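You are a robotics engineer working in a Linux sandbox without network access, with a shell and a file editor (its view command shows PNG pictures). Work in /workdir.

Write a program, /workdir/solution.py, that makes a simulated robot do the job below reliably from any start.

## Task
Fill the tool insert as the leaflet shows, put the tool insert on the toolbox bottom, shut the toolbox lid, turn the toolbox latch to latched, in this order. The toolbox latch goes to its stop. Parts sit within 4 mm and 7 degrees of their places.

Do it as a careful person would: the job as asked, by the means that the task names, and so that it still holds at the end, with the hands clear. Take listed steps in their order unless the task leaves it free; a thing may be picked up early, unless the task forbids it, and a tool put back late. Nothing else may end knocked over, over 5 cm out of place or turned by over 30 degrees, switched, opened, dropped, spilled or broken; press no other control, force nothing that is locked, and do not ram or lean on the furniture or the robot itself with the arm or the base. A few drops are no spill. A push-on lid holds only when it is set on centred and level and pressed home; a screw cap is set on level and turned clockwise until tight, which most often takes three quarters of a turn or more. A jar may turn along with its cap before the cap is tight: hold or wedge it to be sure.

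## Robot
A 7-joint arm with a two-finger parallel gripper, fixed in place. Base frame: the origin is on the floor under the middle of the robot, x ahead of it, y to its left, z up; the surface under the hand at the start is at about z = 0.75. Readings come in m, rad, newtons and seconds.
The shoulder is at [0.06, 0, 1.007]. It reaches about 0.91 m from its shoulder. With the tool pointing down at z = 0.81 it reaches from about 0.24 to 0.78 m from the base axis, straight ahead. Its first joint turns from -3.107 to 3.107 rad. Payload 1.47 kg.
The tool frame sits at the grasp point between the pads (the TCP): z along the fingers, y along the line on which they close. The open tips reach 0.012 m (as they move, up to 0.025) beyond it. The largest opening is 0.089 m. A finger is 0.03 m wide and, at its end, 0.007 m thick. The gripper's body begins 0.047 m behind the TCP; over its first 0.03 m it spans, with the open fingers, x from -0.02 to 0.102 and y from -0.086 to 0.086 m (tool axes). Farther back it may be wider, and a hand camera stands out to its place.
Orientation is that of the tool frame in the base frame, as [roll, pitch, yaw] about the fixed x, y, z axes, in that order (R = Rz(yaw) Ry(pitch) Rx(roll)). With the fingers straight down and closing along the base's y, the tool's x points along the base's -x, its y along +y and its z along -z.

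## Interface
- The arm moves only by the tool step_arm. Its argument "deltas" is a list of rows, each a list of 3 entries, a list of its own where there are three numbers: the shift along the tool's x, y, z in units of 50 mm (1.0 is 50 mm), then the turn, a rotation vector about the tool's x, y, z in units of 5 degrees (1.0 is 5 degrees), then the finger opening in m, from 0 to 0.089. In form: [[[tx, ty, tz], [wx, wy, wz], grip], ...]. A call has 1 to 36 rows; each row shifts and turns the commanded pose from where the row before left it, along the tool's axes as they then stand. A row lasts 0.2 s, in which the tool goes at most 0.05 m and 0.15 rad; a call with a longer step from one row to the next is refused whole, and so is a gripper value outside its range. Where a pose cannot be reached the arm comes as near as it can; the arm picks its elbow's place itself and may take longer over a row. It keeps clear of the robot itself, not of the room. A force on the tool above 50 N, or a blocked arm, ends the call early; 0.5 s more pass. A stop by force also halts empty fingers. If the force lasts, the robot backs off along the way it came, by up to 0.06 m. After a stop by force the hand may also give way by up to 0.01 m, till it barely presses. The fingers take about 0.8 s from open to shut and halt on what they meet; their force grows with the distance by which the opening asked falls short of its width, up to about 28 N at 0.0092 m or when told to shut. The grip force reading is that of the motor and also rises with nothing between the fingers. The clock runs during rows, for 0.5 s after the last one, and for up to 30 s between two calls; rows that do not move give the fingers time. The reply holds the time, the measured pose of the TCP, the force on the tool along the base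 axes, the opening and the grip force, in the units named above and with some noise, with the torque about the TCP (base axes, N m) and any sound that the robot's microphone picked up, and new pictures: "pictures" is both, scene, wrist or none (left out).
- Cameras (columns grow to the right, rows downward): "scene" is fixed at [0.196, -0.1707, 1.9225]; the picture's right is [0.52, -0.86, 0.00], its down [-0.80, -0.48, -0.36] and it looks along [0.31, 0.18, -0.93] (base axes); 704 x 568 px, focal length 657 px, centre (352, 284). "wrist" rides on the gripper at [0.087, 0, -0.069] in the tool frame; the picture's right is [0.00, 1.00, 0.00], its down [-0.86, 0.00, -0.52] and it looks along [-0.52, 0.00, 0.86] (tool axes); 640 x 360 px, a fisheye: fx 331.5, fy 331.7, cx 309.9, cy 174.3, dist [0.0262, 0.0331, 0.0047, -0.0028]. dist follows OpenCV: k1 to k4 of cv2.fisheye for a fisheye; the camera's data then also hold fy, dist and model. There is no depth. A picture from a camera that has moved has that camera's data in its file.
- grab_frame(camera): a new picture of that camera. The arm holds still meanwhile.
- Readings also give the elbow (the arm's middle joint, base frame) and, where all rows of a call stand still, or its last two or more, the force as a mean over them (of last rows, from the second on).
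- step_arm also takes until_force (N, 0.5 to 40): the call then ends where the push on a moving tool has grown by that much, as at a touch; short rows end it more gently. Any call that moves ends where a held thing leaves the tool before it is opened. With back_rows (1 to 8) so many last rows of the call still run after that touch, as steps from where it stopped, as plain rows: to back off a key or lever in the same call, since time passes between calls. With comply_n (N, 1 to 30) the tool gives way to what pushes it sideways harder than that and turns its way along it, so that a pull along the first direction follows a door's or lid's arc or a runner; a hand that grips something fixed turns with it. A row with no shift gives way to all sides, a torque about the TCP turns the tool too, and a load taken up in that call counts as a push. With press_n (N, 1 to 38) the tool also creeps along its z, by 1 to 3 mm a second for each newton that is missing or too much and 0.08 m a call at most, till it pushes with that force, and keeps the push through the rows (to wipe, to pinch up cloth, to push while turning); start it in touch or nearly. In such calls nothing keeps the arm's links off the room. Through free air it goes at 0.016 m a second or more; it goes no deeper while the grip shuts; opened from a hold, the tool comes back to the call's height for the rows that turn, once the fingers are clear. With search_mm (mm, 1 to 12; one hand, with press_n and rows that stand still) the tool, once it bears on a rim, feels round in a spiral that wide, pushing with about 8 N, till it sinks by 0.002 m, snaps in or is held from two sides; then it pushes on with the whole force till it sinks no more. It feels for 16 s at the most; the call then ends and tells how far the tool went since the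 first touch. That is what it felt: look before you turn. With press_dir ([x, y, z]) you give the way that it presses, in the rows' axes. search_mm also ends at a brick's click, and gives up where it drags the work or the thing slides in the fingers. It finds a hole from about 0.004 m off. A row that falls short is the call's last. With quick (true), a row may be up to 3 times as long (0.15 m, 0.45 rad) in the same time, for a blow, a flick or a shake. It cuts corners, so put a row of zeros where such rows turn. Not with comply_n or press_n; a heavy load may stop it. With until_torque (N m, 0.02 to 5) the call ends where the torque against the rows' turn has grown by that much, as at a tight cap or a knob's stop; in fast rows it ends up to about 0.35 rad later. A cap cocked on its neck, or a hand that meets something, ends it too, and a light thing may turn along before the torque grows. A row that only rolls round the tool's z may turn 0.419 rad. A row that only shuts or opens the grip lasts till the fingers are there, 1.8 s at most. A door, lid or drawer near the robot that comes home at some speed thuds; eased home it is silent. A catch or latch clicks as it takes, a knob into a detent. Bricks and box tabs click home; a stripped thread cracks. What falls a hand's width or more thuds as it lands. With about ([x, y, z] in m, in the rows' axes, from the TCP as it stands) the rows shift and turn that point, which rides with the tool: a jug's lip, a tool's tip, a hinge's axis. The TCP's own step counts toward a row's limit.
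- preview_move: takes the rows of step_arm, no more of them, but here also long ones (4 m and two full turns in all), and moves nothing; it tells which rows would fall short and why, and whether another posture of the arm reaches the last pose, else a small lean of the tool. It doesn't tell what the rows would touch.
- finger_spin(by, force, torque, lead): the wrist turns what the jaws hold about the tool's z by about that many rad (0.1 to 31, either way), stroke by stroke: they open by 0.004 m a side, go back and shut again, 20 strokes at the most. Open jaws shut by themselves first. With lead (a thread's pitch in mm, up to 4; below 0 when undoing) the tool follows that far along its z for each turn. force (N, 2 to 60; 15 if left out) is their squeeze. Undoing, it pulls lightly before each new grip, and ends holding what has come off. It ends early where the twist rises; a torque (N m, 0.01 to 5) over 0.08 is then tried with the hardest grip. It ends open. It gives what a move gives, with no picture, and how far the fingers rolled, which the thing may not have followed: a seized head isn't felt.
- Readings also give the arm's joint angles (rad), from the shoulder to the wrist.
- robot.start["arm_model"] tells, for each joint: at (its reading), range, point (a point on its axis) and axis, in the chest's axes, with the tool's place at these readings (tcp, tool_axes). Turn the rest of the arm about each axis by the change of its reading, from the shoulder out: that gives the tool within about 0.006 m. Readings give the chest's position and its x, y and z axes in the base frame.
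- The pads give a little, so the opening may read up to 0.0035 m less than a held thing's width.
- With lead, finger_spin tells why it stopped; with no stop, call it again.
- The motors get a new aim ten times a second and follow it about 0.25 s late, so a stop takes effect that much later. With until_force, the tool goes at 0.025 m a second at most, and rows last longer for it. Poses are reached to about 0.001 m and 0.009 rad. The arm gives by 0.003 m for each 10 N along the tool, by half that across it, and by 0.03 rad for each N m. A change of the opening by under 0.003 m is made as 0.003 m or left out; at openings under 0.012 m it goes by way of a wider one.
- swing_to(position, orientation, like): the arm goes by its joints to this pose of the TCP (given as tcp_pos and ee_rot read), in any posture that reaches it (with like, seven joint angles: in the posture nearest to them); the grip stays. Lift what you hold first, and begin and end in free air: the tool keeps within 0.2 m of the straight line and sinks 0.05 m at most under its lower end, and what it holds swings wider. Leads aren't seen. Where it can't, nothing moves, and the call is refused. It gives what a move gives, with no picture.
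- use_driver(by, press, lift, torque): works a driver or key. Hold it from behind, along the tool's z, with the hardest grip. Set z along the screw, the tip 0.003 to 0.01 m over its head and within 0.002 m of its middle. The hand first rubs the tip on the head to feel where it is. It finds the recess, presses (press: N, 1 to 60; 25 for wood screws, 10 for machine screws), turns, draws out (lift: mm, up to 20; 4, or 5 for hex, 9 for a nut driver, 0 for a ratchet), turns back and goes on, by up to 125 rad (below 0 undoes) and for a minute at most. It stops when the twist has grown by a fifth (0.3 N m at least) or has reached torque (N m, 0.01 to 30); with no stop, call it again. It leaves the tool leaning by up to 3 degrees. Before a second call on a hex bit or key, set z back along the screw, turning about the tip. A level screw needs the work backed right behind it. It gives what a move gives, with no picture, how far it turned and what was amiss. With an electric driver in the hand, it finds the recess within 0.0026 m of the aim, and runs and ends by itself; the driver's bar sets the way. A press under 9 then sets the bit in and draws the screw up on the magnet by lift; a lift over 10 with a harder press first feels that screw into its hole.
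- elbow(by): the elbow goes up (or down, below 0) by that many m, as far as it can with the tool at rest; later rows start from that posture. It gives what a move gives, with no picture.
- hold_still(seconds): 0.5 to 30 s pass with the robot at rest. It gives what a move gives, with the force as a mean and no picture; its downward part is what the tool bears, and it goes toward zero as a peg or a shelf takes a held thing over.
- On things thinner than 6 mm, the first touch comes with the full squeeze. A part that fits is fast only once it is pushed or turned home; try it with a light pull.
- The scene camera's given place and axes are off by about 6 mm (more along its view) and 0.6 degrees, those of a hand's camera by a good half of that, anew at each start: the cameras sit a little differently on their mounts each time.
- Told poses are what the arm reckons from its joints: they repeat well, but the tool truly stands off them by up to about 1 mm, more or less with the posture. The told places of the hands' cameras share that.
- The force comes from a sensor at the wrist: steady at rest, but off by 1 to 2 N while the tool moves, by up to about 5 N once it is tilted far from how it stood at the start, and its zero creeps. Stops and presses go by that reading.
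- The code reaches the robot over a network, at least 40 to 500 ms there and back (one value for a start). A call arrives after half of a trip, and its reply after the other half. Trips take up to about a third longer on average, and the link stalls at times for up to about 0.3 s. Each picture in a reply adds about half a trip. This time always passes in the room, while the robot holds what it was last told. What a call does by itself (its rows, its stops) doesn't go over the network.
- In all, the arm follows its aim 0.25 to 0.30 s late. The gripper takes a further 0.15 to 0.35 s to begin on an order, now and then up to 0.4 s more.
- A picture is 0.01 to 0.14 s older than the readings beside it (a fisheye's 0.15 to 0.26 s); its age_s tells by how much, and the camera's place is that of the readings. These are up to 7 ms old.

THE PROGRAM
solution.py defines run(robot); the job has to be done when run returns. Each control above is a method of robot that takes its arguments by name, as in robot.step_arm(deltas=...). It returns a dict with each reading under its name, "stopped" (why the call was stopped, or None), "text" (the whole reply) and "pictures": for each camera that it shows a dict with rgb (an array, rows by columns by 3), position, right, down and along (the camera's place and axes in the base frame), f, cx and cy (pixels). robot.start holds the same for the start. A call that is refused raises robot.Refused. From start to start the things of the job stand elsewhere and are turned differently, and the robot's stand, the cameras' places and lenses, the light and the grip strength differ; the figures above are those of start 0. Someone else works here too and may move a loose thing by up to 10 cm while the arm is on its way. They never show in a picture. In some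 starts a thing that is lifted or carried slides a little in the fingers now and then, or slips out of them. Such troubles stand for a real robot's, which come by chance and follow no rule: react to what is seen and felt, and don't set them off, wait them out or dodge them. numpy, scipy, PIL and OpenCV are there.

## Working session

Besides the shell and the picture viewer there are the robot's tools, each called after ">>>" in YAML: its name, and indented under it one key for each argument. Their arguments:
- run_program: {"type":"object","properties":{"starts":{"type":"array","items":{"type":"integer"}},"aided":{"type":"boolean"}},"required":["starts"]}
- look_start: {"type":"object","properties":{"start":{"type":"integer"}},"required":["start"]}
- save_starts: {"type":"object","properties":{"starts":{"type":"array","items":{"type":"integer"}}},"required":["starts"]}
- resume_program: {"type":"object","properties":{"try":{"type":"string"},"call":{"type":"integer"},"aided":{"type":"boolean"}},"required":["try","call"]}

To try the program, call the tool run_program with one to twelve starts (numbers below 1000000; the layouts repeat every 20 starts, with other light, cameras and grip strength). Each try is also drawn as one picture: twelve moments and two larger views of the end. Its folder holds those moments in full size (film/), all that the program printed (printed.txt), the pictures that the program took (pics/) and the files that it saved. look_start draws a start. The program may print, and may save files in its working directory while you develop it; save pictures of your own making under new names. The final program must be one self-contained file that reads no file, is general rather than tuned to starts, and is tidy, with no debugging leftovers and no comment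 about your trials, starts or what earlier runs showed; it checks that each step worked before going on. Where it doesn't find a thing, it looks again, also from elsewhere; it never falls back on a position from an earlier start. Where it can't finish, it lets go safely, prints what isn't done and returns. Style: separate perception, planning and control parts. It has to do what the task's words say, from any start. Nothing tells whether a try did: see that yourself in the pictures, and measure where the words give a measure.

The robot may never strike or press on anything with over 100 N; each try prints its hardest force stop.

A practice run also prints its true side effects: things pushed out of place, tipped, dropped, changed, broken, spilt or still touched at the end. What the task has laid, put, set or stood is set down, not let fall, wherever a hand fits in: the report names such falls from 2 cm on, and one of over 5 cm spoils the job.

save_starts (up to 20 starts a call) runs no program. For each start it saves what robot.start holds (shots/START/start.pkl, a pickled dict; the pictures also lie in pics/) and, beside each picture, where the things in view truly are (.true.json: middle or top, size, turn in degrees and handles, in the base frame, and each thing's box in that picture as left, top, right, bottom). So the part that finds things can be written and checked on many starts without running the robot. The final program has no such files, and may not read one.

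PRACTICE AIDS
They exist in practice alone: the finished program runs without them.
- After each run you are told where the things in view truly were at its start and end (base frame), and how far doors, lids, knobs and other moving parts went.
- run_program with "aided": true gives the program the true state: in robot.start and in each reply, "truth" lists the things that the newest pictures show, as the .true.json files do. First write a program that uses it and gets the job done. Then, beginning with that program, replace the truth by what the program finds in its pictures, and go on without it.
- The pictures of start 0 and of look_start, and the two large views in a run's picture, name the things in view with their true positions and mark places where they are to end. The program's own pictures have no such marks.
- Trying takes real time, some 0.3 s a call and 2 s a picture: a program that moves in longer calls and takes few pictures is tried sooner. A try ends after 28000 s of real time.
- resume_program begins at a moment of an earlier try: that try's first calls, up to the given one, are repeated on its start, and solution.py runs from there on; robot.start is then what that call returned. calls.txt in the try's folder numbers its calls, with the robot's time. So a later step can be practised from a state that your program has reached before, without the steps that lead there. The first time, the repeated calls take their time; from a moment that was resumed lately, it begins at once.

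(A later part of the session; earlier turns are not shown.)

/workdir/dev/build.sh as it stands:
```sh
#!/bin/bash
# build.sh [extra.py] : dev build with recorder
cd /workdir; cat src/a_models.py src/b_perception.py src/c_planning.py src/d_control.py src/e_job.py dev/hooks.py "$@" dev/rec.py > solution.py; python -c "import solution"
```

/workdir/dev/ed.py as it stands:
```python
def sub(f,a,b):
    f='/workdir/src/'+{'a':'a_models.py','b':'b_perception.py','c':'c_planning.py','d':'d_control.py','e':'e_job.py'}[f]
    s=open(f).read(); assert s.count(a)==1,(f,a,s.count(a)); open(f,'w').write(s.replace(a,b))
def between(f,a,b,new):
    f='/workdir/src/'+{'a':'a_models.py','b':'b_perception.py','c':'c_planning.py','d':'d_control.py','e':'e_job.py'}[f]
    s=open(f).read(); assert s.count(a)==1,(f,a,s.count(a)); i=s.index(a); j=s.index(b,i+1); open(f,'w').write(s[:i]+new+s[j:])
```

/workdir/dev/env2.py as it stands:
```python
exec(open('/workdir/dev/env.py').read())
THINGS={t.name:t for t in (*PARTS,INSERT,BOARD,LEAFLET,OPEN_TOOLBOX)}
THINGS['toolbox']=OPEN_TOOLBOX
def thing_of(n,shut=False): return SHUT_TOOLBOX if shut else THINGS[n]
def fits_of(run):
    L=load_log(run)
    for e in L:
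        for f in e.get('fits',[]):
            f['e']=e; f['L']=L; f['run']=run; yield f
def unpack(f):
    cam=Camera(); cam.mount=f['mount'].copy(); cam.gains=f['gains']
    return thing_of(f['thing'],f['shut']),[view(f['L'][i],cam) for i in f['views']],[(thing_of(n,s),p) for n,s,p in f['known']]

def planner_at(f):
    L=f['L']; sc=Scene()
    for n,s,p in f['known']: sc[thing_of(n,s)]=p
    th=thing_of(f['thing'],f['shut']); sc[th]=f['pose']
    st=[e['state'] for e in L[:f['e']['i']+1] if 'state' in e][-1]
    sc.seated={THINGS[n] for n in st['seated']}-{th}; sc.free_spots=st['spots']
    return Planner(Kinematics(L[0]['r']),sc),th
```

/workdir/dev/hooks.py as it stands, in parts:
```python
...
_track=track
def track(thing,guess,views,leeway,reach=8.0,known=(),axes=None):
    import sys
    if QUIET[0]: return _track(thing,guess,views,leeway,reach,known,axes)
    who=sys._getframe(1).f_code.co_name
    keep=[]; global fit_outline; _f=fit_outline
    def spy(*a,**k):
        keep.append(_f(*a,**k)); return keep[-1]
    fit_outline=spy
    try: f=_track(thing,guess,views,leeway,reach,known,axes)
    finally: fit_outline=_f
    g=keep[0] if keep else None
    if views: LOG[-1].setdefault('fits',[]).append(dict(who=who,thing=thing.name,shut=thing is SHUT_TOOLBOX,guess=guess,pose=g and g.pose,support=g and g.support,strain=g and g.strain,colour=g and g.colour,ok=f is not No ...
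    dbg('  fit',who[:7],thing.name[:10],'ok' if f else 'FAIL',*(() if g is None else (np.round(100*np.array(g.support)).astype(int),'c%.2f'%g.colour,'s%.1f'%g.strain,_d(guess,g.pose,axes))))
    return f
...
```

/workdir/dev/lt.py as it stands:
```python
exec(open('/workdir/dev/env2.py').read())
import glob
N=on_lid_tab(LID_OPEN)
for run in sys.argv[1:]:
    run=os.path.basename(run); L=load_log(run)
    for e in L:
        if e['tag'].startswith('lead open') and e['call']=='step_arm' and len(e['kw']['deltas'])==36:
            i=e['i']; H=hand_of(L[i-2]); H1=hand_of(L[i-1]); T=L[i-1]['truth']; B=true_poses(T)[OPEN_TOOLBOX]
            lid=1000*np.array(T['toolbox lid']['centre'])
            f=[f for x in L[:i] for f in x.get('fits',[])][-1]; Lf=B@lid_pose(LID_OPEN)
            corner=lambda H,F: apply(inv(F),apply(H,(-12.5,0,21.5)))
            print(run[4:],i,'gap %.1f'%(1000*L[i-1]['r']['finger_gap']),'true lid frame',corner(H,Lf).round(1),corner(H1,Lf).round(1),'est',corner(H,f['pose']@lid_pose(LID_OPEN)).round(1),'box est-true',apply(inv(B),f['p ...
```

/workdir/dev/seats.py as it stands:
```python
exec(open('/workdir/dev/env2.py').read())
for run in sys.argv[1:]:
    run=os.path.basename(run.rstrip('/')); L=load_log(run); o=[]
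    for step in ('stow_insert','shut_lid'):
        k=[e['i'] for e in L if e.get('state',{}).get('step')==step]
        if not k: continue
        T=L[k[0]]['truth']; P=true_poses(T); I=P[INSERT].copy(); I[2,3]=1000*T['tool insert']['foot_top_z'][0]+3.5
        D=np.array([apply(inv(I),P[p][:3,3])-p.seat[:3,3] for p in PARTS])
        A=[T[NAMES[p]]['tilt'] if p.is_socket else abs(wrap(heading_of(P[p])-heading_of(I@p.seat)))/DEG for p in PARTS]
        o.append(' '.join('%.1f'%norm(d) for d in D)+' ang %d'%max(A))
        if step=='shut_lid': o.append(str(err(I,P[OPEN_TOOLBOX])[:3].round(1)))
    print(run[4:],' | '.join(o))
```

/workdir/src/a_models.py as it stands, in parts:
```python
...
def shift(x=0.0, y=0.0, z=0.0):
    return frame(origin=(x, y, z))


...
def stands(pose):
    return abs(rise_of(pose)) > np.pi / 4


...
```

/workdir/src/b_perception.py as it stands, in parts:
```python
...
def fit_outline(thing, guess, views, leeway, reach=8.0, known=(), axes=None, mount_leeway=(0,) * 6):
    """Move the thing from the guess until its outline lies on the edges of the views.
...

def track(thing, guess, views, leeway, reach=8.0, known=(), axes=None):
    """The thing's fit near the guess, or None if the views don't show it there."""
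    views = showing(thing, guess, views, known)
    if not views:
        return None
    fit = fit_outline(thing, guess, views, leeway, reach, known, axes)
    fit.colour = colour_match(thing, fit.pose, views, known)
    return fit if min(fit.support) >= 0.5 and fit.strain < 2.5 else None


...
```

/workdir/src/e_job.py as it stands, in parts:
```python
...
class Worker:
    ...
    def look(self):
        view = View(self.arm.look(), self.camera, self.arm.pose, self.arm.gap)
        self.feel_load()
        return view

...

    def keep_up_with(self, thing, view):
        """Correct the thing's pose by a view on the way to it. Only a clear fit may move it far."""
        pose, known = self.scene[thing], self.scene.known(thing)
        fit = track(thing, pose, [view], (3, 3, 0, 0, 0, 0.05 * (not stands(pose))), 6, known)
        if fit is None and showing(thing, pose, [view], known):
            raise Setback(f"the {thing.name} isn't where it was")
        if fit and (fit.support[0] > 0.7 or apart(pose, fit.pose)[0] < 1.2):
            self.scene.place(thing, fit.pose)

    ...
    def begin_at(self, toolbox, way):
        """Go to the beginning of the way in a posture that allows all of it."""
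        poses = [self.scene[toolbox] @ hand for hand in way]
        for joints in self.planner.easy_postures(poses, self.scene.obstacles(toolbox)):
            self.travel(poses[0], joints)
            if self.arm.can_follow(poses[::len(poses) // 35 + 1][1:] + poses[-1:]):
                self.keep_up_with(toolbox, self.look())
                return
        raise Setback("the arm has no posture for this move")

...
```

View /workdir/v/a.png

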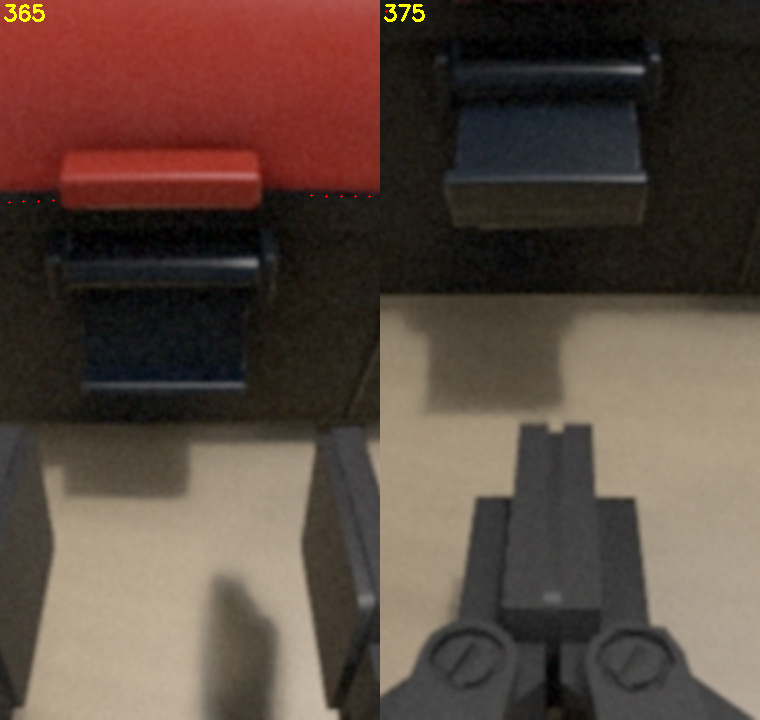

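```bash
cd /workdir; cat > /tmp/t2.py <<'E'
exec(open('/workdir/dev/env2.py').read())
import collections,glob
rng=np.random.default_rng(0); R=collections.defaultdict(list)
for run in ['020_start63','020_start62','020_start78','020_start71']:
    for f in fits_of(run):
        if f['who']!='keep_up_with' or not f['e']['tag'].startswith(('lead','turn')) : continue
        th,V,K=unpack(f); z=round(1000*f['e']['r']['tcp_pos'][2],-1)
        for k in range(6):
            a=rng.uniform(0,6.28); d=rng.uniform(20,90)
            g=shift(d*np.cos(a),d*np.sin(a))@f['guess']
            r=fit_outline(th,g,V,(3,3,0,0,0,0.05),6,K)
            R[th.name,z if z<900 else 0].append(r.support[0])
for k in R: print(k,np.sort(np.round(R[k],2)))
E
python /tmp/t2.py
```

```text
('open toolbox', 0) [0.   0.   0.02 0.02 0.02 0.03 0.03 0.03 0.03 0.04 0.05 0.06 0.06 0.06 0.06 0.08 0.09 0.09 0.1  0.11 0.11 0.11 0.11 0.13 0.14 0.14 0.18 0.26 0.28 0.28 0.31 0.35 0.42
 0.44 0.55 0.66]
('shut toolbox', 820.0) [0.01 0.01 0.01 0.04 0.04 0.04 0.05 0.05 0.06 0.08 0.09 0.11 0.12 0.12 0.14 0.14 0.15 0.16 0.17 0.22 0.26 0.36 0.36 0.39]
('shut toolbox', 790.0) [0.   0.   0.03 0.03 0.05 0.1  0.12 0.12 0.13 0.18 0.18 0.19 0.2  0.22 0.23 0.23 0.31 0.33 0.34 0.36 0.37 0.41 0.43 0.52]
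('shut toolbox', 870.0) [0.   0.05 0.06 0.07 0.1  0.11 0.12 0.16 0.18 0.2  0.2  0.47]
('shut toolbox', 860.0) [0.01 0.01 0.02 0.05 0.07 0.07 0.09 0.13 0.25 0.3  0.42 0.47]
```

```bash
cd /workdir; cat > /tmp/e2.py <<'E'
exec(open('/workdir/dev/ed.py').read())
sub('b','def track(thing, guess, views, leeway, reach=8.0, known=(), axes=None):','def track(thing, guess, views, leeway, reach=8.0, known=(), axes=None, least=0.5):')
sub('b','min(fit.support) >= 0.5 and','min(fit.support) >= least and')
sub('e','def keep_up_with(self, thing, view):','def keep_up_with(self, thing, view, least=0.5):')
sub('e','0.05 * (not stands(pose))), 6, known)','0.05 * (not stands(pose))), 6, known, least=least)')
sub('e','self.keep_up_with(toolbox, self.look())','self.keep_up_with(toolbox, self.look(), least=0.35)')
s=open('/workdir/dev/hooks.py').read()
s=s.replace("def track(thing,guess,views,leeway,reach=8.0,known=(),axes=None):","def track(thing,guess,views,leeway,reach=8.0,known=(),axes=None,least=0.5):").replace("_track(thing,guess,views,leeway,reach,known,axes)","_track(thing,guess,views,leeway,reach,known,axes,least)")
open('/workdir/dev/hooks.py','w').write(s)
E
python /tmp/e2.py; dev/build.sh dev/resume.py
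```

```text
(no output)
```

>>> resume_program:
  try: "020_start75"
  call: 250
  aided: true

```text
start 75: the program ran to its end; ended at 1651 s after 326 calls; force stops 0; side effects: none; picture: runs/022_start75/film.png
truly, at the start (base frame, m): tool insert middle [0.544, 0.023, 0.782], turned -91.0 degrees; big cross-head screwdriver middle [0.504, -0.223, 0.76], turned -88.0 degrees; mains tester screwdriver middle [0.628, -0.178, 0.756], turned -65.0 degrees; slim flat screwdriver middle [0.451, -0.328, 0.755], turned 97.0 degrees; slim cross-head screwdriver middle [0.501, -0.464, 0.755], turned 20.0 degrees; red wrench socket middle [0.698, 0.005, 0.771], turned -90.0 degrees; yellow wrench socket middle [0.642, 0.051, 0.771], turned -90.0 degrees; green wrench socket middle [0.698, -0.041, 0.771], turned -90.0 degrees; white wrench socket middle [0.642, -0.041, 0.771], turned -90.0 degrees; purple wrench socket middle [0.698, 0.051, 0.771], turned -90.0 degrees; pink wrench socket middle [0.642, 0.005, 0.771], turned -90.0 degrees; toolbox bottom top [0.59, 0.335, 0.754], turned -75.0 degrees; toolbox lid middle [0.732, 0.372, 0.897], turned to 120.0 degrees (shut 0.0, open 120.0); toolbox latch middle [0.526, 0.319, 0.81], turned to 160.0 degrees (shut 0.0, open 160.0)
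truly, at the end (base frame, m): toolbox lid middle [0.605, 0.336, 0.871], turned to -0.0 degrees (shut 0.0, open 120.0); toolbox latch middle [0.526, 0.316, 0.846], turned to -0.0 degrees (shut 0.0, open 160.0); toolbox handle middle [0.633, 0.344, 0.88], turned to -0.0 degrees (shut 0.0, open 90.0); toolbox middle [0.602, 0.336, 0.797], turned -75.0 degrees; socket board middle [0.67, 0.005, 0.754], turned -90.0 degrees
truly, parts that move: toolbox lid turns from 0 (shut) to 120 (open) degrees: 120 at the start, -0 to 120 on the way, -0 at the end; toolbox latch turns from 0 (shut) to 160 (open) degrees: 160 at the start, -0 to 160 on the way, -0 at the end; right tray link turns from 0 (shut) to 120 (open) degrees: 120 at the start, -0 to 120 on the way, -0 at the end; toolbox tray turns from 0 (shut) to 120 (open) degrees: 120 at the start, -0 to 120 on the way, -0 at the end; tester flag label turns from 0 (shut) to 170 (open) degrees: 4 at the start, -4.4 to 4.1 on the way, -3.9 at the end; left tray link turns from 0 (shut) to 120 (open) degrees: 120 at the start, 120 to 120 on the way, 120 at the end; toolbox handle turns from 0 (shut) to 90 (open) degrees: -0 at the start, -0 to -0 on the way, -0 at the end
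Setback: the yellow socket didn't go down over its peg
Setback: the hand was stopped on its way
Setback: the hand was stopped on its way
Done.
```

```bash
cd /workdir; grep -v '^   #' runs/022_start75/p.txt | cut -c1-170 | head -150; python dev/seats.py runs/022_start75; python dev/lt.py runs/022_start75
```

```text
resume /workdir/runs/020_start75/log.pkl seat 702.6 702.6
== fill_insert  @0 
== seat purple socket @0 
== find purple socket @0 
  fit locate purple soc FAIL [40 44] c0.53 s0.2 [ 0.3  0.4 -2.5  0.   0.   0. ]
  detect purple soc [75 82] c0.87 s1.1 [533.7 -63.2 765.9] 121/1 4.7s
  fit locate purple soc ok [71 73] c0.73 s0.8 [-0.1  0.1 -0.1 -0.  -1.   0.2]
  fit locate white sock ok [94 87] c0.25 s0.7 [0.6 0.5 1.5 0.  0.  0. ]
  hex purple -58/-2 -0.02
  fit keep_up tool inser ok [83] c0.95 s0.0 [-0.2 -0.2 -0.   0.   0.   0.1]
== take yellow socket  @8 
  fit keep_up yellow soc ok [77] c0.70 s0.0 [ 0.  -0.9 -0.   0.   0.   0. ]
  fit keep_up yellow soc ok [88] c0.70 s0.0 [0.6 0.4 0.  0.  0.  0. ]
  fit track_i yellow soc ok [86] c0.54 s0.0 [-0.8 -0.8 -0.2  0.  -0.   1. ]
== put  @17 yellow socket
  fit track_i yellow soc ok [68] c0.98 s0.0 [ 0.   0.5  0.1 -0.5  0.1 -0.4]
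  fit fit_amo yellow soc ok [70] c0.98 s0.0 [-0.   0.4 -0.3 -0.5  0.  -0.4]
  fit track_i yellow soc ok [78] c0.98 s0.0 [ 0.   0.2 -0.  -0.3  0.1 -0.2]
  fit fit_amo yellow soc ok [71] c0.98 s0.0 [ 0.   0.2  0.  -0.3  0.2 -0.2]
== seat purple socket @25 
== find purple socket @25 
  fit locate purple soc ok [68 72] c0.95 s0.6 [ 0.5  0.1  0.3 -0.2 -6.3  1.9]
  detect purple soc [83 74] c0.78 s0.5 [534.1 -64.  764.7] 123/-2 4.6s
  fit locate white sock ok [86 90] c0.31 s0.7 [0.7 0.6 1.7 0.  0.  0. ]
  hex purple -56/2 0.03
  fit keep_up tool inser ok [91] c0.66 s0.0 [ 0.5  0.5  0.   0.  -0.   0. ]
== take purple socket  @30 
  fit keep_up purple soc ok [67] c0.84 s0.0 [-1.3  0.2  0.  -0.   0.  -0.3]
  fit keep_up purple soc ok [59] c0.81 s0.0 [-1.5 -0.1  0.   0.   0.   0.1]
  fit track_i purple soc FAIL [48] c0.83 s0.0 [ 0.   0.   0.  -0.  -0.1 -0.3]
== put  @41 purple socket
  fit track_i purple soc FAIL [45] c0.36 s0.0 [ 0.  -0.2  0.4  0.1  0.8  0.3]
  fit fit_amo purple soc FAIL [43] c0.50 s0.0 [-0.   0.4 -0.2  0.   0.1 -0.4]
  fit track_i purple soc FAIL [44] c0.63 s0.0 [-0.1 -0.1 -1.  -0.  -0.3  0.1]
  fit fit_amo purple soc ok [56] c0.62 s0.0 [ 0.1 -0.2  0.2 -0.1  0.9  0.1]
== seat purple socket @49 
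== find purple socket @49 
  fit locate purple soc ok [73 74] c0.49 s0.2 [ 0.5 -1.2  1.6  0.   0.   0. ]
  hex purple 123/89 -0.45
  hex purple 123/89 -0.44
== take purple socket  @53 
  fit keep_up purple soc ok [80] c0.39 s0.0 [-1.6  0.   0.   0.   0.   0. ]
  fit keep_up purple soc ok [85] c0.34 s0.0 [-1.1  0.2  0.   0.   0.   0. ]
  fit track_i purple soc ok [83] c0.39 s0.0 [-0.9 -0.1 -0.5  0.1 -0.3  0.1]
== put  @62 purple socket
  fit track_i purple soc ok [92] c0.56 s0.0 [ 0.3  0.6 -0.2 -0.2  0.5 -0. ]
  fit fit_amo purple soc ok [72] c0.78 s0.0 [-0.1  0.  -0.1 -0.  -0.3 -0.1]
  fit track_i purple soc ok [91] c0.59 s0.0 [ 0.   0.3 -0.  -0.1  0.  -0.4]
  fit fit_amo purple soc ok [92] c0.59 s0.0 [ 0.   0.4 -0.  -0.1 -0.  -0.4]
== seat purple socket @70 
== find purple socket @70 
  fit locate purple soc ok [81 83] c0.64 s0.1 [-0.4 -0.1  1.   0.   1.8  0.7]
  fit locate yellow soc ok [83 96] c0.94 s0.2 [0.3 0.  0.5 0.  0.  0. ]
  hex purple 65/0 0.31
  hex purple -114/0 -0.46
== take purple socket  @76 
  fit keep_up purple soc ok [84] c0.88 s0.0 [ 0.3  0.1 -0.  -0.  -0.   0. ]
  fit keep_up purple soc ok [82] c0.85 s0.0 [ 0.   0.1 -0.   0.  -0.  -0.3]
  fit track_i purple soc ok [86] c0.83 s0.0 [ 0.3 -0.6 -0.1  0.2 -0.   0.8]
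== put  @87 purple socket
  fit track_i purple soc ok [86] c0.62 s0.0 [-0.2 -0.4 -1.7  0.1 -1.   0.4]
  fit fit_amo purple soc ok [62] c0.56 s0.0 [-0.   0.1 -0.4 -0.1 -0.1 -0.2]
  fit track_i purple soc ok [84] c0.71 s0.0 [-0.   0.1  0.2  0.  -0.3 -0.1]
  fit fit_amo purple soc ok [85] c0.67 s0.0 [-0.   0.1  0.1 -0.   0.1 -0.1]
== seat purple socket @97 
== find purple socket @97 
  fit locate purple soc ok [90 85] c0.58 s0.7 [ 0.  -0.3  2.   0.   0.   0. ]
  hex purple 120/89 0.35
  hex purple 120/89 0.35
== take purple socket  @101 
  fit keep_up purple soc ok [88] c0.64 s0.0 [-0.2  0.2  0.   0.   0.   0. ]
  fit keep_up purple soc ok [84] c0.54 s0.0 [ 0.2 -0.   0.   0.   0.   0. ]
  fit track_i purple soc ok [90] c0.51 s0.0 [-0.   0.3 -0.2  0.1  0.4  0.3]
== put  @110 purple socket
  fit track_i purple soc ok [87] c0.47 s0.0 [-0.1 -0.6 -0.2  0.  -0.4 -0.5]
  fit fit_amo purple soc ok [83] c0.49 s0.0 [-0.1 -0.5 -0.6  0.1  1.1 -0.4]
  fit keep_up tool inser ok [92] c0.83 s0.0 [-1.3 -0.3 -0.  -0.  -0.   0. ]
  fit track_i purple soc ok [85] c0.47 s0.0 [-0.2  0.3 -0.6  0.  -0.3  0.2]
  fit fit_amo purple soc ok [83] c0.52 s0.0 [-0.2  0.2 -0.2  0.3 -1.5  0.1]
  fit keep_up tool inser ok [77] c0.85 s0.0 [ 1.2  0.6  0.   0.  -0.  -0.1]
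  fit keep_up tool inser ok [88] c0.85 s0.0 [ 0.  -0.6  0.  -0.  -0.   0. ]
  fit track_i purple soc ok [85] c0.75 s0.0 [-0.  0.  0.  0.  0.  0.]
== seat white socket @119 
== find white socket @119 
  fit locate white sock ok [82 81] c0.46 s1.0 [-0.7  0.5  2.3  0.   0.   0. ]
  hex white  146/89 0.20
  hex white  146/89 0.34
== take white socket  @123 
  fit keep_up white sock ok [77] c0.95 s0.0 [-0.1  0.5 -0.   0.   0.   0. ]
  fit keep_up white sock ok [81] c0.87 s0.0 [-0.1 -0.2  0.   0.   0.   0. ]
  fit track_i white sock ok [86] c0.86 s0.0 [-0.1 -0.1 -0.2 -0.1  0.4 -0.1]
== put  @132 white socket
  fit track_i white sock ok [79] c1.00 s0.0 [ 0.1 -0.2 -0.  -0.1  1.1 -0.1]
  fit fit_amo white sock ok [77] c0.97 s0.0 [-0.1 -0.2 -0.3  0.  -0.3 -0.2]
  fit keep_up tool inser ok [94] c0.83 s0.0 [-0.2 -0.1  0.   0.  -0.  -0.1]
  fit track_i white sock ok [79] c0.95 s0.0 [-0.   0.3 -0.2  0.2 -0.1  0.2]
  fit fit_amo white sock ok [77] c0.97 s0.0 [-0.1  0.3  0.2  0.2 -2.   0.2]
  fit keep_up tool inser ok [86] c0.54 s0.0 [ 0.   0.3  0.  -0.  -0.  -0.1]
  fit keep_up tool inser ok [91] c0.76 s0.0 [ 0.2 -0.5  0.   0.  -0.   0.1]
  fit track_i white sock ok [71] c0.36 s0.0 [-0.5  0.   0.   0.   0.   0. ]
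== seat yellow socket @141 
== find yellow socket @141 
  fit locate yellow soc ok [81 84] c0.69 s0.3 [-0.4  0.2  0.8  0.   0.   0. ]
  hex yellow 69/89 -0.03
  hex yellow 69/89 -0.01
== take yellow socket  @145 
  fit keep_up yellow soc ok [88] c0.72 s0.0 [-0.3  0.1 -0.   0.   0.   0. ]
  fit keep_up yellow soc ok [91] c0.82 s0.0 [-0.5 -0.   0.   0.   0.   0. ]
  fit track_i yellow soc ok [85] c0.09 s0.0 [-0.3  0.7 -0.1  0.1  0.3 -0.9]
== put  @154 yellow socket
  fit track_i yellow soc ok [75] c0.66 s0.0 [ 0.1 -1.2  0.7 -0.2  0.2  1.5]
  fit fit_amo yellow soc ok [78] c0.66 s0.0 [-0.1 -1.1 -0.5 -0.1  0.6  1.4]
  fit keep_up tool inser ok [84] c0.80 s0.0 [-0.5  0.7  0.   0.  -0.  -0. ]
  fit track_i yellow soc ok [85] c0.57 s0.0 [ 0.2 -0.1  0.2  0.   1.2  0.1]
  fit fit_amo yellow soc ok [93] c0.66 s0.0 [-0.1 -0.1 -0.5  0.1 -0.3  0.1]
  fit keep_up tool inser ok [71] c0.55 s0.0 [-1.1 -0.2 -0.   0.  -0.  -0. ]
  fit track_i yellow soc ok [88] c0.45 s0.0 [-0.1 -0.  -0.2  0.2 -0.7  0. ]
  fit fit_amo yellow soc ok [89] c0.46 s0.0 [ 0.  -0.   0.2  0.2  0.7  0.1]
!! SETBACK the yellow socket didn't go down over its peg @162
== back_off  @162 yellow socket
== find tool insert @163 yellow socket
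  fit locate tool inser ok [82 88] c0.48 s0.4 [ 1.9 -0.1 -0.   0.   0.   0.2]
== put  @169 yellow socket
  fit track_i yellow soc ok [81] c0.62 s0.0 [-0.1  0.2 -0.2  0.  -0.3 -0.2]
  fit fit_amo yellow soc ok [89] c0.60 s0.0 [ 0.1  0.2  0.2  0.   1.1 -0.2]
  fit keep_up tool inser ok [87] c0.77 s0.0 [-0.5  0.2 -0.   0.  -0.  -0. ]
  fit track_i yellow soc ok [86] c0.45 s0.0 [ 0.2  0.2  0.3  0.   1.3 -0.2]
  fit fit_amo yellow soc ok [94] c0.51 s0.0 [ 0.   0.1 -0.3  0.  -0.1 -0.2]
  fit keep_up tool inser ok [73] c0.54 s0.0 [-1.1 -0.1 -0.   0.  -0.  -0. ]
!! SETBACK the hand was stopped on its way @176
== back_off  @176 yellow socket
== find tool insert @177 yellow socket
  fit locate tool inser ok [80 87] c0.49 s0.4 [ 1.6 -0.1 -0.   0.   0.   0.1]
== put  @183 yellow socket
  fit track_i yellow soc ok [83] c0.49 s0.0 [-0.2 -0.3 -0.8 -0.  -0.9  0.4]
  fit fit_amo yellow soc ok [80] c0.57 s0.0 [-0.3 -0.3 -1.  -0.1 -1.9  0.3]
  fit keep_up tool inser ok [86] c0.68 s0.0 [-0.5  0.5  0.   0.  -0.  -0. ]
  fit track_i yellow soc ok [95] c0.68 s0.0 [ 0.1  0.2  0.1  0.1  0.9 -0.2]
  fit fit_amo yellow soc ok [98] c0.78 s0.0 [-0.1  0.2 -0.6  0.  -0.5 -0.3]
  fit keep_up tool inser ok [75] c0.58 s0.0 [-1.  -0.2 -0.   0.  -0.  -0.1]
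!! SETBACK the hand was stopped on its way @190
== put_aside  @190 yellow socket
== back_off  @190 yellow socket
== put  @191 yellow socket
  fit track_i yellow soc ok [87] c0.76 s0.0 [ 0.1 -0.2  0.3 -0.1  0.7  0.3]
  fit fit_amo yellow soc ok [86] c0.76 s0.0 [ 0.1 -0.2  0.4 -0.1  0.7  0.3]
  fit track_i yellow soc ok [81] c0.61 s0.0 [-0.1 -0.3 -0.3 -0.  -1.2  0.4]
  fit fit_amo yellow soc ok [81] c0.60 s0.0 [-0.  -0.3  0.  -0.1  0.4  0.3]
== back_off  @201 
== seat yellow socket @203 
start75 1.9 0.7 1.0 1.9 0.8 0.9 1.1 0.8 0.9 1.0 ang 0 | 2.0 0.6 1.3 1.7 0.6 0.3 0.5 0.6 0.8 0.8 ang 0 | [3.4 1.2 6.5]
start75 281 gap 34.1 true lid frame [-151.6   -0.3    4.1] [-151.6   -0.4    4.1] est [-151.3   -0.1    3.6] box est-true [ 0.6  0.1 -0. ] F [0.1, -1.0, 1.1] [0.0, -1.0, 1.2]  None
```

```bash
cd /workdir; cat dev/tr.py; python dev/tr.py 022_start75 154 192 yellow | cut -c1-220; grep -v '^   #' runs/022_start75/p.txt | cut -c1-170 | sed -n '150,175p'
```

```text
exec(open('/workdir/dev/env2.py').read())
# tr.py RUN from to word : calls with the truth of a thing in the hand's frame
L=load_log(sys.argv[1])
for e in L[int(sys.argv[2]):int(sys.argv[3])+1]:
    r=e['r']
    if 'tcp_pos' not in r: continue
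    H=hand_of(e); t=[t for t in r.get('truth',[]) if sys.argv[4] in t['name'] and 'centre' in t]
    print(e['i'],e['call'][:5],'t%.0f'%r['t'],H[:3,3].round(1),'p%.0f'%(np.arctan2(H[2,0],-H[2,2])/DEG),'F',r['wrist_force'],'g%.1f'%(1000*r['finger_gap']),'G',r['grasp_force'],'STOP' if r['stopped'] else '',r.get('heard') or '',*[(np.round(1000*np.array(x['centre'])),apply(inv(H),1000*np.array(x['centre'])).round(1),x.get('tilt',x.get('angle'))) for x in t[:1]])
154 step_ t1141 [ 443.8 -169.3  853.9] p-0 F [0.4, -0.7, 0.5] g11.7 G 27.7   (array([ 440., -179.,  832.]), array([-10.4,  -0.1,  21.9]), 0)
155 swing t1146 [541.9 -60.2 858.2] p-0 F [0.5, -0.6, 0.3] g11.7 G 28.0   (array([542., -51., 837.]), array([-9.1,  0.5, 21.2]), 0)
156 step_ t1148 [541.7 -60.2 858.2] p-0 F [0.5, -0.7, 0.3] g11.7 G 28.4   (array([542., -51., 837.]), array([-9.1,  0.2, 21.2]), 0)
157 step_ t1152 [541.8 -60.2 813.5] p-1 F [0.4, -0.5, 0.5] g11.7 G 27.8   (array([542., -51., 792.]), array([-9. ,  0.2, 21.6]), 1)
158 step_ t1153 [541.8 -60.2 813.9] p-1 F [0.5, -0.6, 0.6] g11.7 G 28.1   (array([542., -51., 792.]), array([-9. ,  0.2, 22. ]), 1)
159 step_ t1156 [541.7 -58.8 804. ] p-2 F [-1.2, -0.3, 4.9] g11.7 G 28.0   (array([542., -49., 783.]), array([-9.2,  0.1, 21.3]), 1)
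160 step_ t1159 [541.9 -58.8 804.2] p-2 F [0.1, -0.6, 2.0] g11.7 G 28.0 STOP  (array([542., -49., 783.]), array([-9.2,  0.3, 21.5]), 2)
161 step_ t1160 [541.9 -58.8 804.3] p-2 F [0.3, -0.6, 2.0] g11.7 G 28.0   (array([542., -49., 783.]), array([-9.2,  0.3, 21.6]), 2)
162 step_ t1174 [541.4 -58.7 793.8] p-2 F [-0.7, -0.7, 0.5] g11.7 G 28.2 STOP  (array([541., -49., 773.]), array([-9.1,  0.4, 21.1]), 1)
163 step_ t1178 [543.  -59.4 866.6] p-2 F [0.0, -0.6, 0.2] g11.7 G 27.6   (array([543., -50., 845.]), array([-8.7,  0. , 21.9]), 1)
164 swing t1179 [543.1 -59.  960.2] p-2 F [0.2, -0.3, 0.3] g11.7 G 27.5   (array([543., -49., 939.]), array([-9.4,  0.1, 21.5]), 1)
165 swing t1182 [565.2  21.2 959.8] p5 F [0.2, -0.7, 0.4] g11.7 G 27.6   (array([558.,  21., 937.]), array([-9.1,  0.5, 22.1]), 5)
166 swing t1183 [565.5  20.9 883.2] p5 F [0.1, -0.4, 0.1] g11.7 G 27.9   (array([558.,  21., 861.]), array([-9.4,  0.1, 21.5]), 5)
167 step_ t1185 [565.7  21.  883.7] p5 F [0.2, -0.6, 0.2] g11.7 G 27.7   (array([558.,  21., 861.]), array([-9.6,  0.2, 22. ]), 5)
168 swing t1190 [546.8  21.5 885.5] p15 F [0.1, -0.5, 0.0] g11.7 G 28.3   (array([550.,  21., 862.]), array([-9.2, -0.4, 21.8]), 15)
169 step_ t1191 [546.8  21.5 885.4] p15 F [0.2, -0.4, -0.1] g11.7 G 28.1   (array([550.,  21., 862.]), array([-9.2, -0.5, 21.7]), 15)
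170 swing t1193 [546.9  20.8 910.4] p15 F [0.2, -0.6, -0.1] g11.7 G 27.5   (array([550.,  20., 887.]), array([-9.1, -0.8, 21.8]), 15)
171 swing t1199 [541.5 -60.7 910.2] p-1 F [0.0, -0.5, 0.1] g11.7 G 27.8   (array([541., -51., 889.]), array([-9.3,  0.6, 21.4]), 1)
172 swing t1200 [541.6 -60.6 858.9] p-1 F [0.0, -0.3, 0.3] g11.7 G 28.1   (array([542., -51., 837.]), array([-9.2, -0.2, 22.1]), 1)
173 step_ t1202 [541.5 -60.6 858.8] p-1 F [0.1, -0.6, 0.3] g11.7 G 28.1   (array([541., -51., 837.]), array([-9.2,  0.7, 22. ]), 1)
174 step_ t1206 [541.5 -60.1 813.4] p-1 F [0.1, -0.8, 0.3] g11.7 G 28.3   (array([542., -51., 792.]), array([-8.9, -0.2, 21.5]), 0)
175 step_ t1208 [541.4 -60.  813.5] p-1 F [0.2, -0.6, 0.3] g11.7 G 28.1   (array([541., -51., 792.]), array([-8.7,  0.7, 21.6]), 0)
176 step_ t1211 [541.4 -59.1 803.7] p-2 F [0.4, -0.4, 1.5] g11.7 G 27.4 STOP  (array([542., -49., 782.]), array([-9.3, -0.2, 22. ]), 2)
177 step_ t1214 [540.8 -59.2 866.5] p-2 F [0.2, -0.4, 0.3] g11.7 G 27.6   (array([541., -49., 845.]), array([-9.4,  0.2, 21.8]), 2)
178 swing t1216 [540.9 -59.3 959.3] p-2 F [0.1, -0.6, 0.4] g11.7 G 27.7   (array([541., -49., 938.]), array([-9.5,  0.3, 21.6]), 2)
179 swing t1219 [565.6  21.  960.1] p5 F [0.1, -0.7, 0.4] g11.7 G 27.8   (array([558.,  21., 938.]), array([-9.5,  0.3, 21.4]), 5)
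180 swing t1220 [565.5  19.9 883.1] p5 F [0.3, -1.2, 0.3] g11.7 G 27.6   (array([558.,  20., 861.]), array([-9.4,  0.2, 21.4]), 5)
181 step_ t1222 [565.7  20.1 883.4] p5 F [0.3, -0.7, 0.4] g11.7 G 27.8   (array([558.,  20., 861.]), array([-9.6,  0.4, 21.6]), 5)
182 swing t1226 [546.9  21.2 885.4] p15 F [0.0, -0.4, 0.2] g11.7 G 28.0   (array([551.,  20., 862.]), array([-10.1,  -1.1,  21.5]), 16)
183 step_ t1228 [546.9  21.1 885.3] p15 F [-0.2, -0.4, 0.0] g11.7 G 27.5   (array([550.,  20., 862.]), array([-9.1, -1. , 21.7]), 15)
184 swing t1230 [546.9  20.4 909.8] p15 F [-0.2, -0.3, 0.0] g11.7 G 27.8   (array([550.,  20., 886.]), array([-9.3, -0.3, 22.1]), 16)
185 swing t1236 [542.  -60.8 909.7] p-2 F [0.1, -0.6, 0.3] g11.7 G 28.3   (array([542., -51., 888.]), array([-9. ,  0.2, 22.1]), 2)
186 swing t1237 [541.2 -60.6 858.3] p-2 F [0.0, -0.4, 0.5] g11.7 G 28.0   (array([541., -50., 837.]), array([-9.8,  0.4, 21.7]), 2)
187 step_ t1239 [541.6 -60.7 858.6] p-2 F [0.0, -0.6, 0.7] g11.7 G 27.9   (array([542., -51., 837.]), array([-8.9, -0.2, 22. ]), 2)
188 step_ t1243 [541.6 -60.6 812.9] p-1 F [-0.1, -0.6, 0.5] g11.7 G 27.4   (array([542., -51., 791.]), array([-9.2, -0.2, 22.1]), 1)
189 step_ t1244 [541.7 -60.4 813.2] p-1 F [0.0, -0.5, 0.5] g11.7 G 27.6   (array([542., -51., 792.]), array([-9. , -0.1, 21.4]), 1)
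190 step_ t1248 [541.4 -59.8 804.2] p-2 F [0.0, -0.7, 1.5] g11.7 G 27.7 STOP  (array([542., -50., 783.]), array([-9.1, -0.3, 21.5]), 2)
191 step_ t1252 [541.3 -59.4 865.8] p-2 F [-0.1, -0.6, 0.3] g11.7 G 27.9   (array([541., -49., 844.]), array([-9.6,  0.6, 22.1]), 2)
192 swing t1253 [541.2 -59.4 910.1] p-2 F [0.1, -0.6, 0.2] g11.7 G 27.7   (array([541., -49., 889.]), array([-9.7,  0.4, 21.4]), 2)
== seat yellow socket @203 
== find yellow socket @203 
  fit locate yellow soc ok [84 82] c0.68 s0.2 [-0.1  0.5  0.6  0.   0.   0. ]
  hex yellow -30/89 -0.03
  hex yellow -30/89 -0.03
== take yellow socket  @207 
  fit keep_up yellow soc ok [84] c0.83 s0.0 [-0.3  0.3 -0.   0.   0.   0. ]
  fit keep_up yellow soc ok [89] c0.97 s0.0 [-0.5 -0.4  0.   0.   0.   0. ]
  fit track_i yellow soc ok [85] c0.43 s0.0 [-0.6  0.3 -0.2  0.   0.2 -0.2]
== put  @216 yellow socket
  fit track_i yellow soc ok [86] c0.80 s0.0 [-0.1 -0.8 -0.9 -0.1  0.3  0.7]
  fit fit_amo yellow soc ok [83] c0.76 s0.0 [ 0.1 -0.8 -0.6 -0.1  1.4  0.7]
  fit keep_up tool inser ok [92] c0.78 s0.0 [ 1.   0.2  0.  -0.  -0.   0. ]
  fit track_i yellow soc ok [93] c0.68 s0.0 [ 0.3 -0.   0.2 -0.1  1.   0. ]
  fit fit_amo yellow soc ok [94] c0.68 s0.0 [ 0.2 -0.  -0.2 -0.1  1.   0. ]
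  fit keep_up tool inser ok [87] c0.82 s0.0 [-0.4 -0.2 -0.   0.  -0.   0.1]
  fit keep_up tool inser ok [84] c0.84 s0.0 [ 0.   0.3  0.   0.  -0.  -0. ]
  fit track_i yellow soc ok [78] c0.74 s0.0 [-0.5  0.2  0.1  0.   0.   0. ]
== find tool insert @225 
  fit locate tool inser ok [78 87] c0.50 s0.3 [ 1.1 -0.5 -0.   0.   0.   0.1]
  fit track_i big cross- ok [90 89] c0.98 s0.7 [-1.5  0.5  1.   0.  -0.3  0.1]
  fit track_i slim flat  ok [64 77] c0.89 s0.1 [-0.3 -0.5  0.7 -0.   0.2 -0.2]
  fit track_i slim cross ok [ 90 100] c0.93 s0.4 [ 0.3 -0.6  0.3 -0.  -0.4 -0.3]
  fit track_i mains test ok [98 92] c0.70 s0.2 [-1.2 -0.3  1.1  0.  -0.1 -0.2]
  fit locate tool inser ok [97 91] c0.93 s0.3 [-0.9  0.3 -0.   0.   0.  -0. ]
  fit track_i green sock ok [79 91] c0.69 s0.5 [ 0.5  0.4 -0.1  0.   0.   0. ]
```

```bash
cd /workdir; dev/build.sh; cp -r src src_old7
```

```text
(no output)
```

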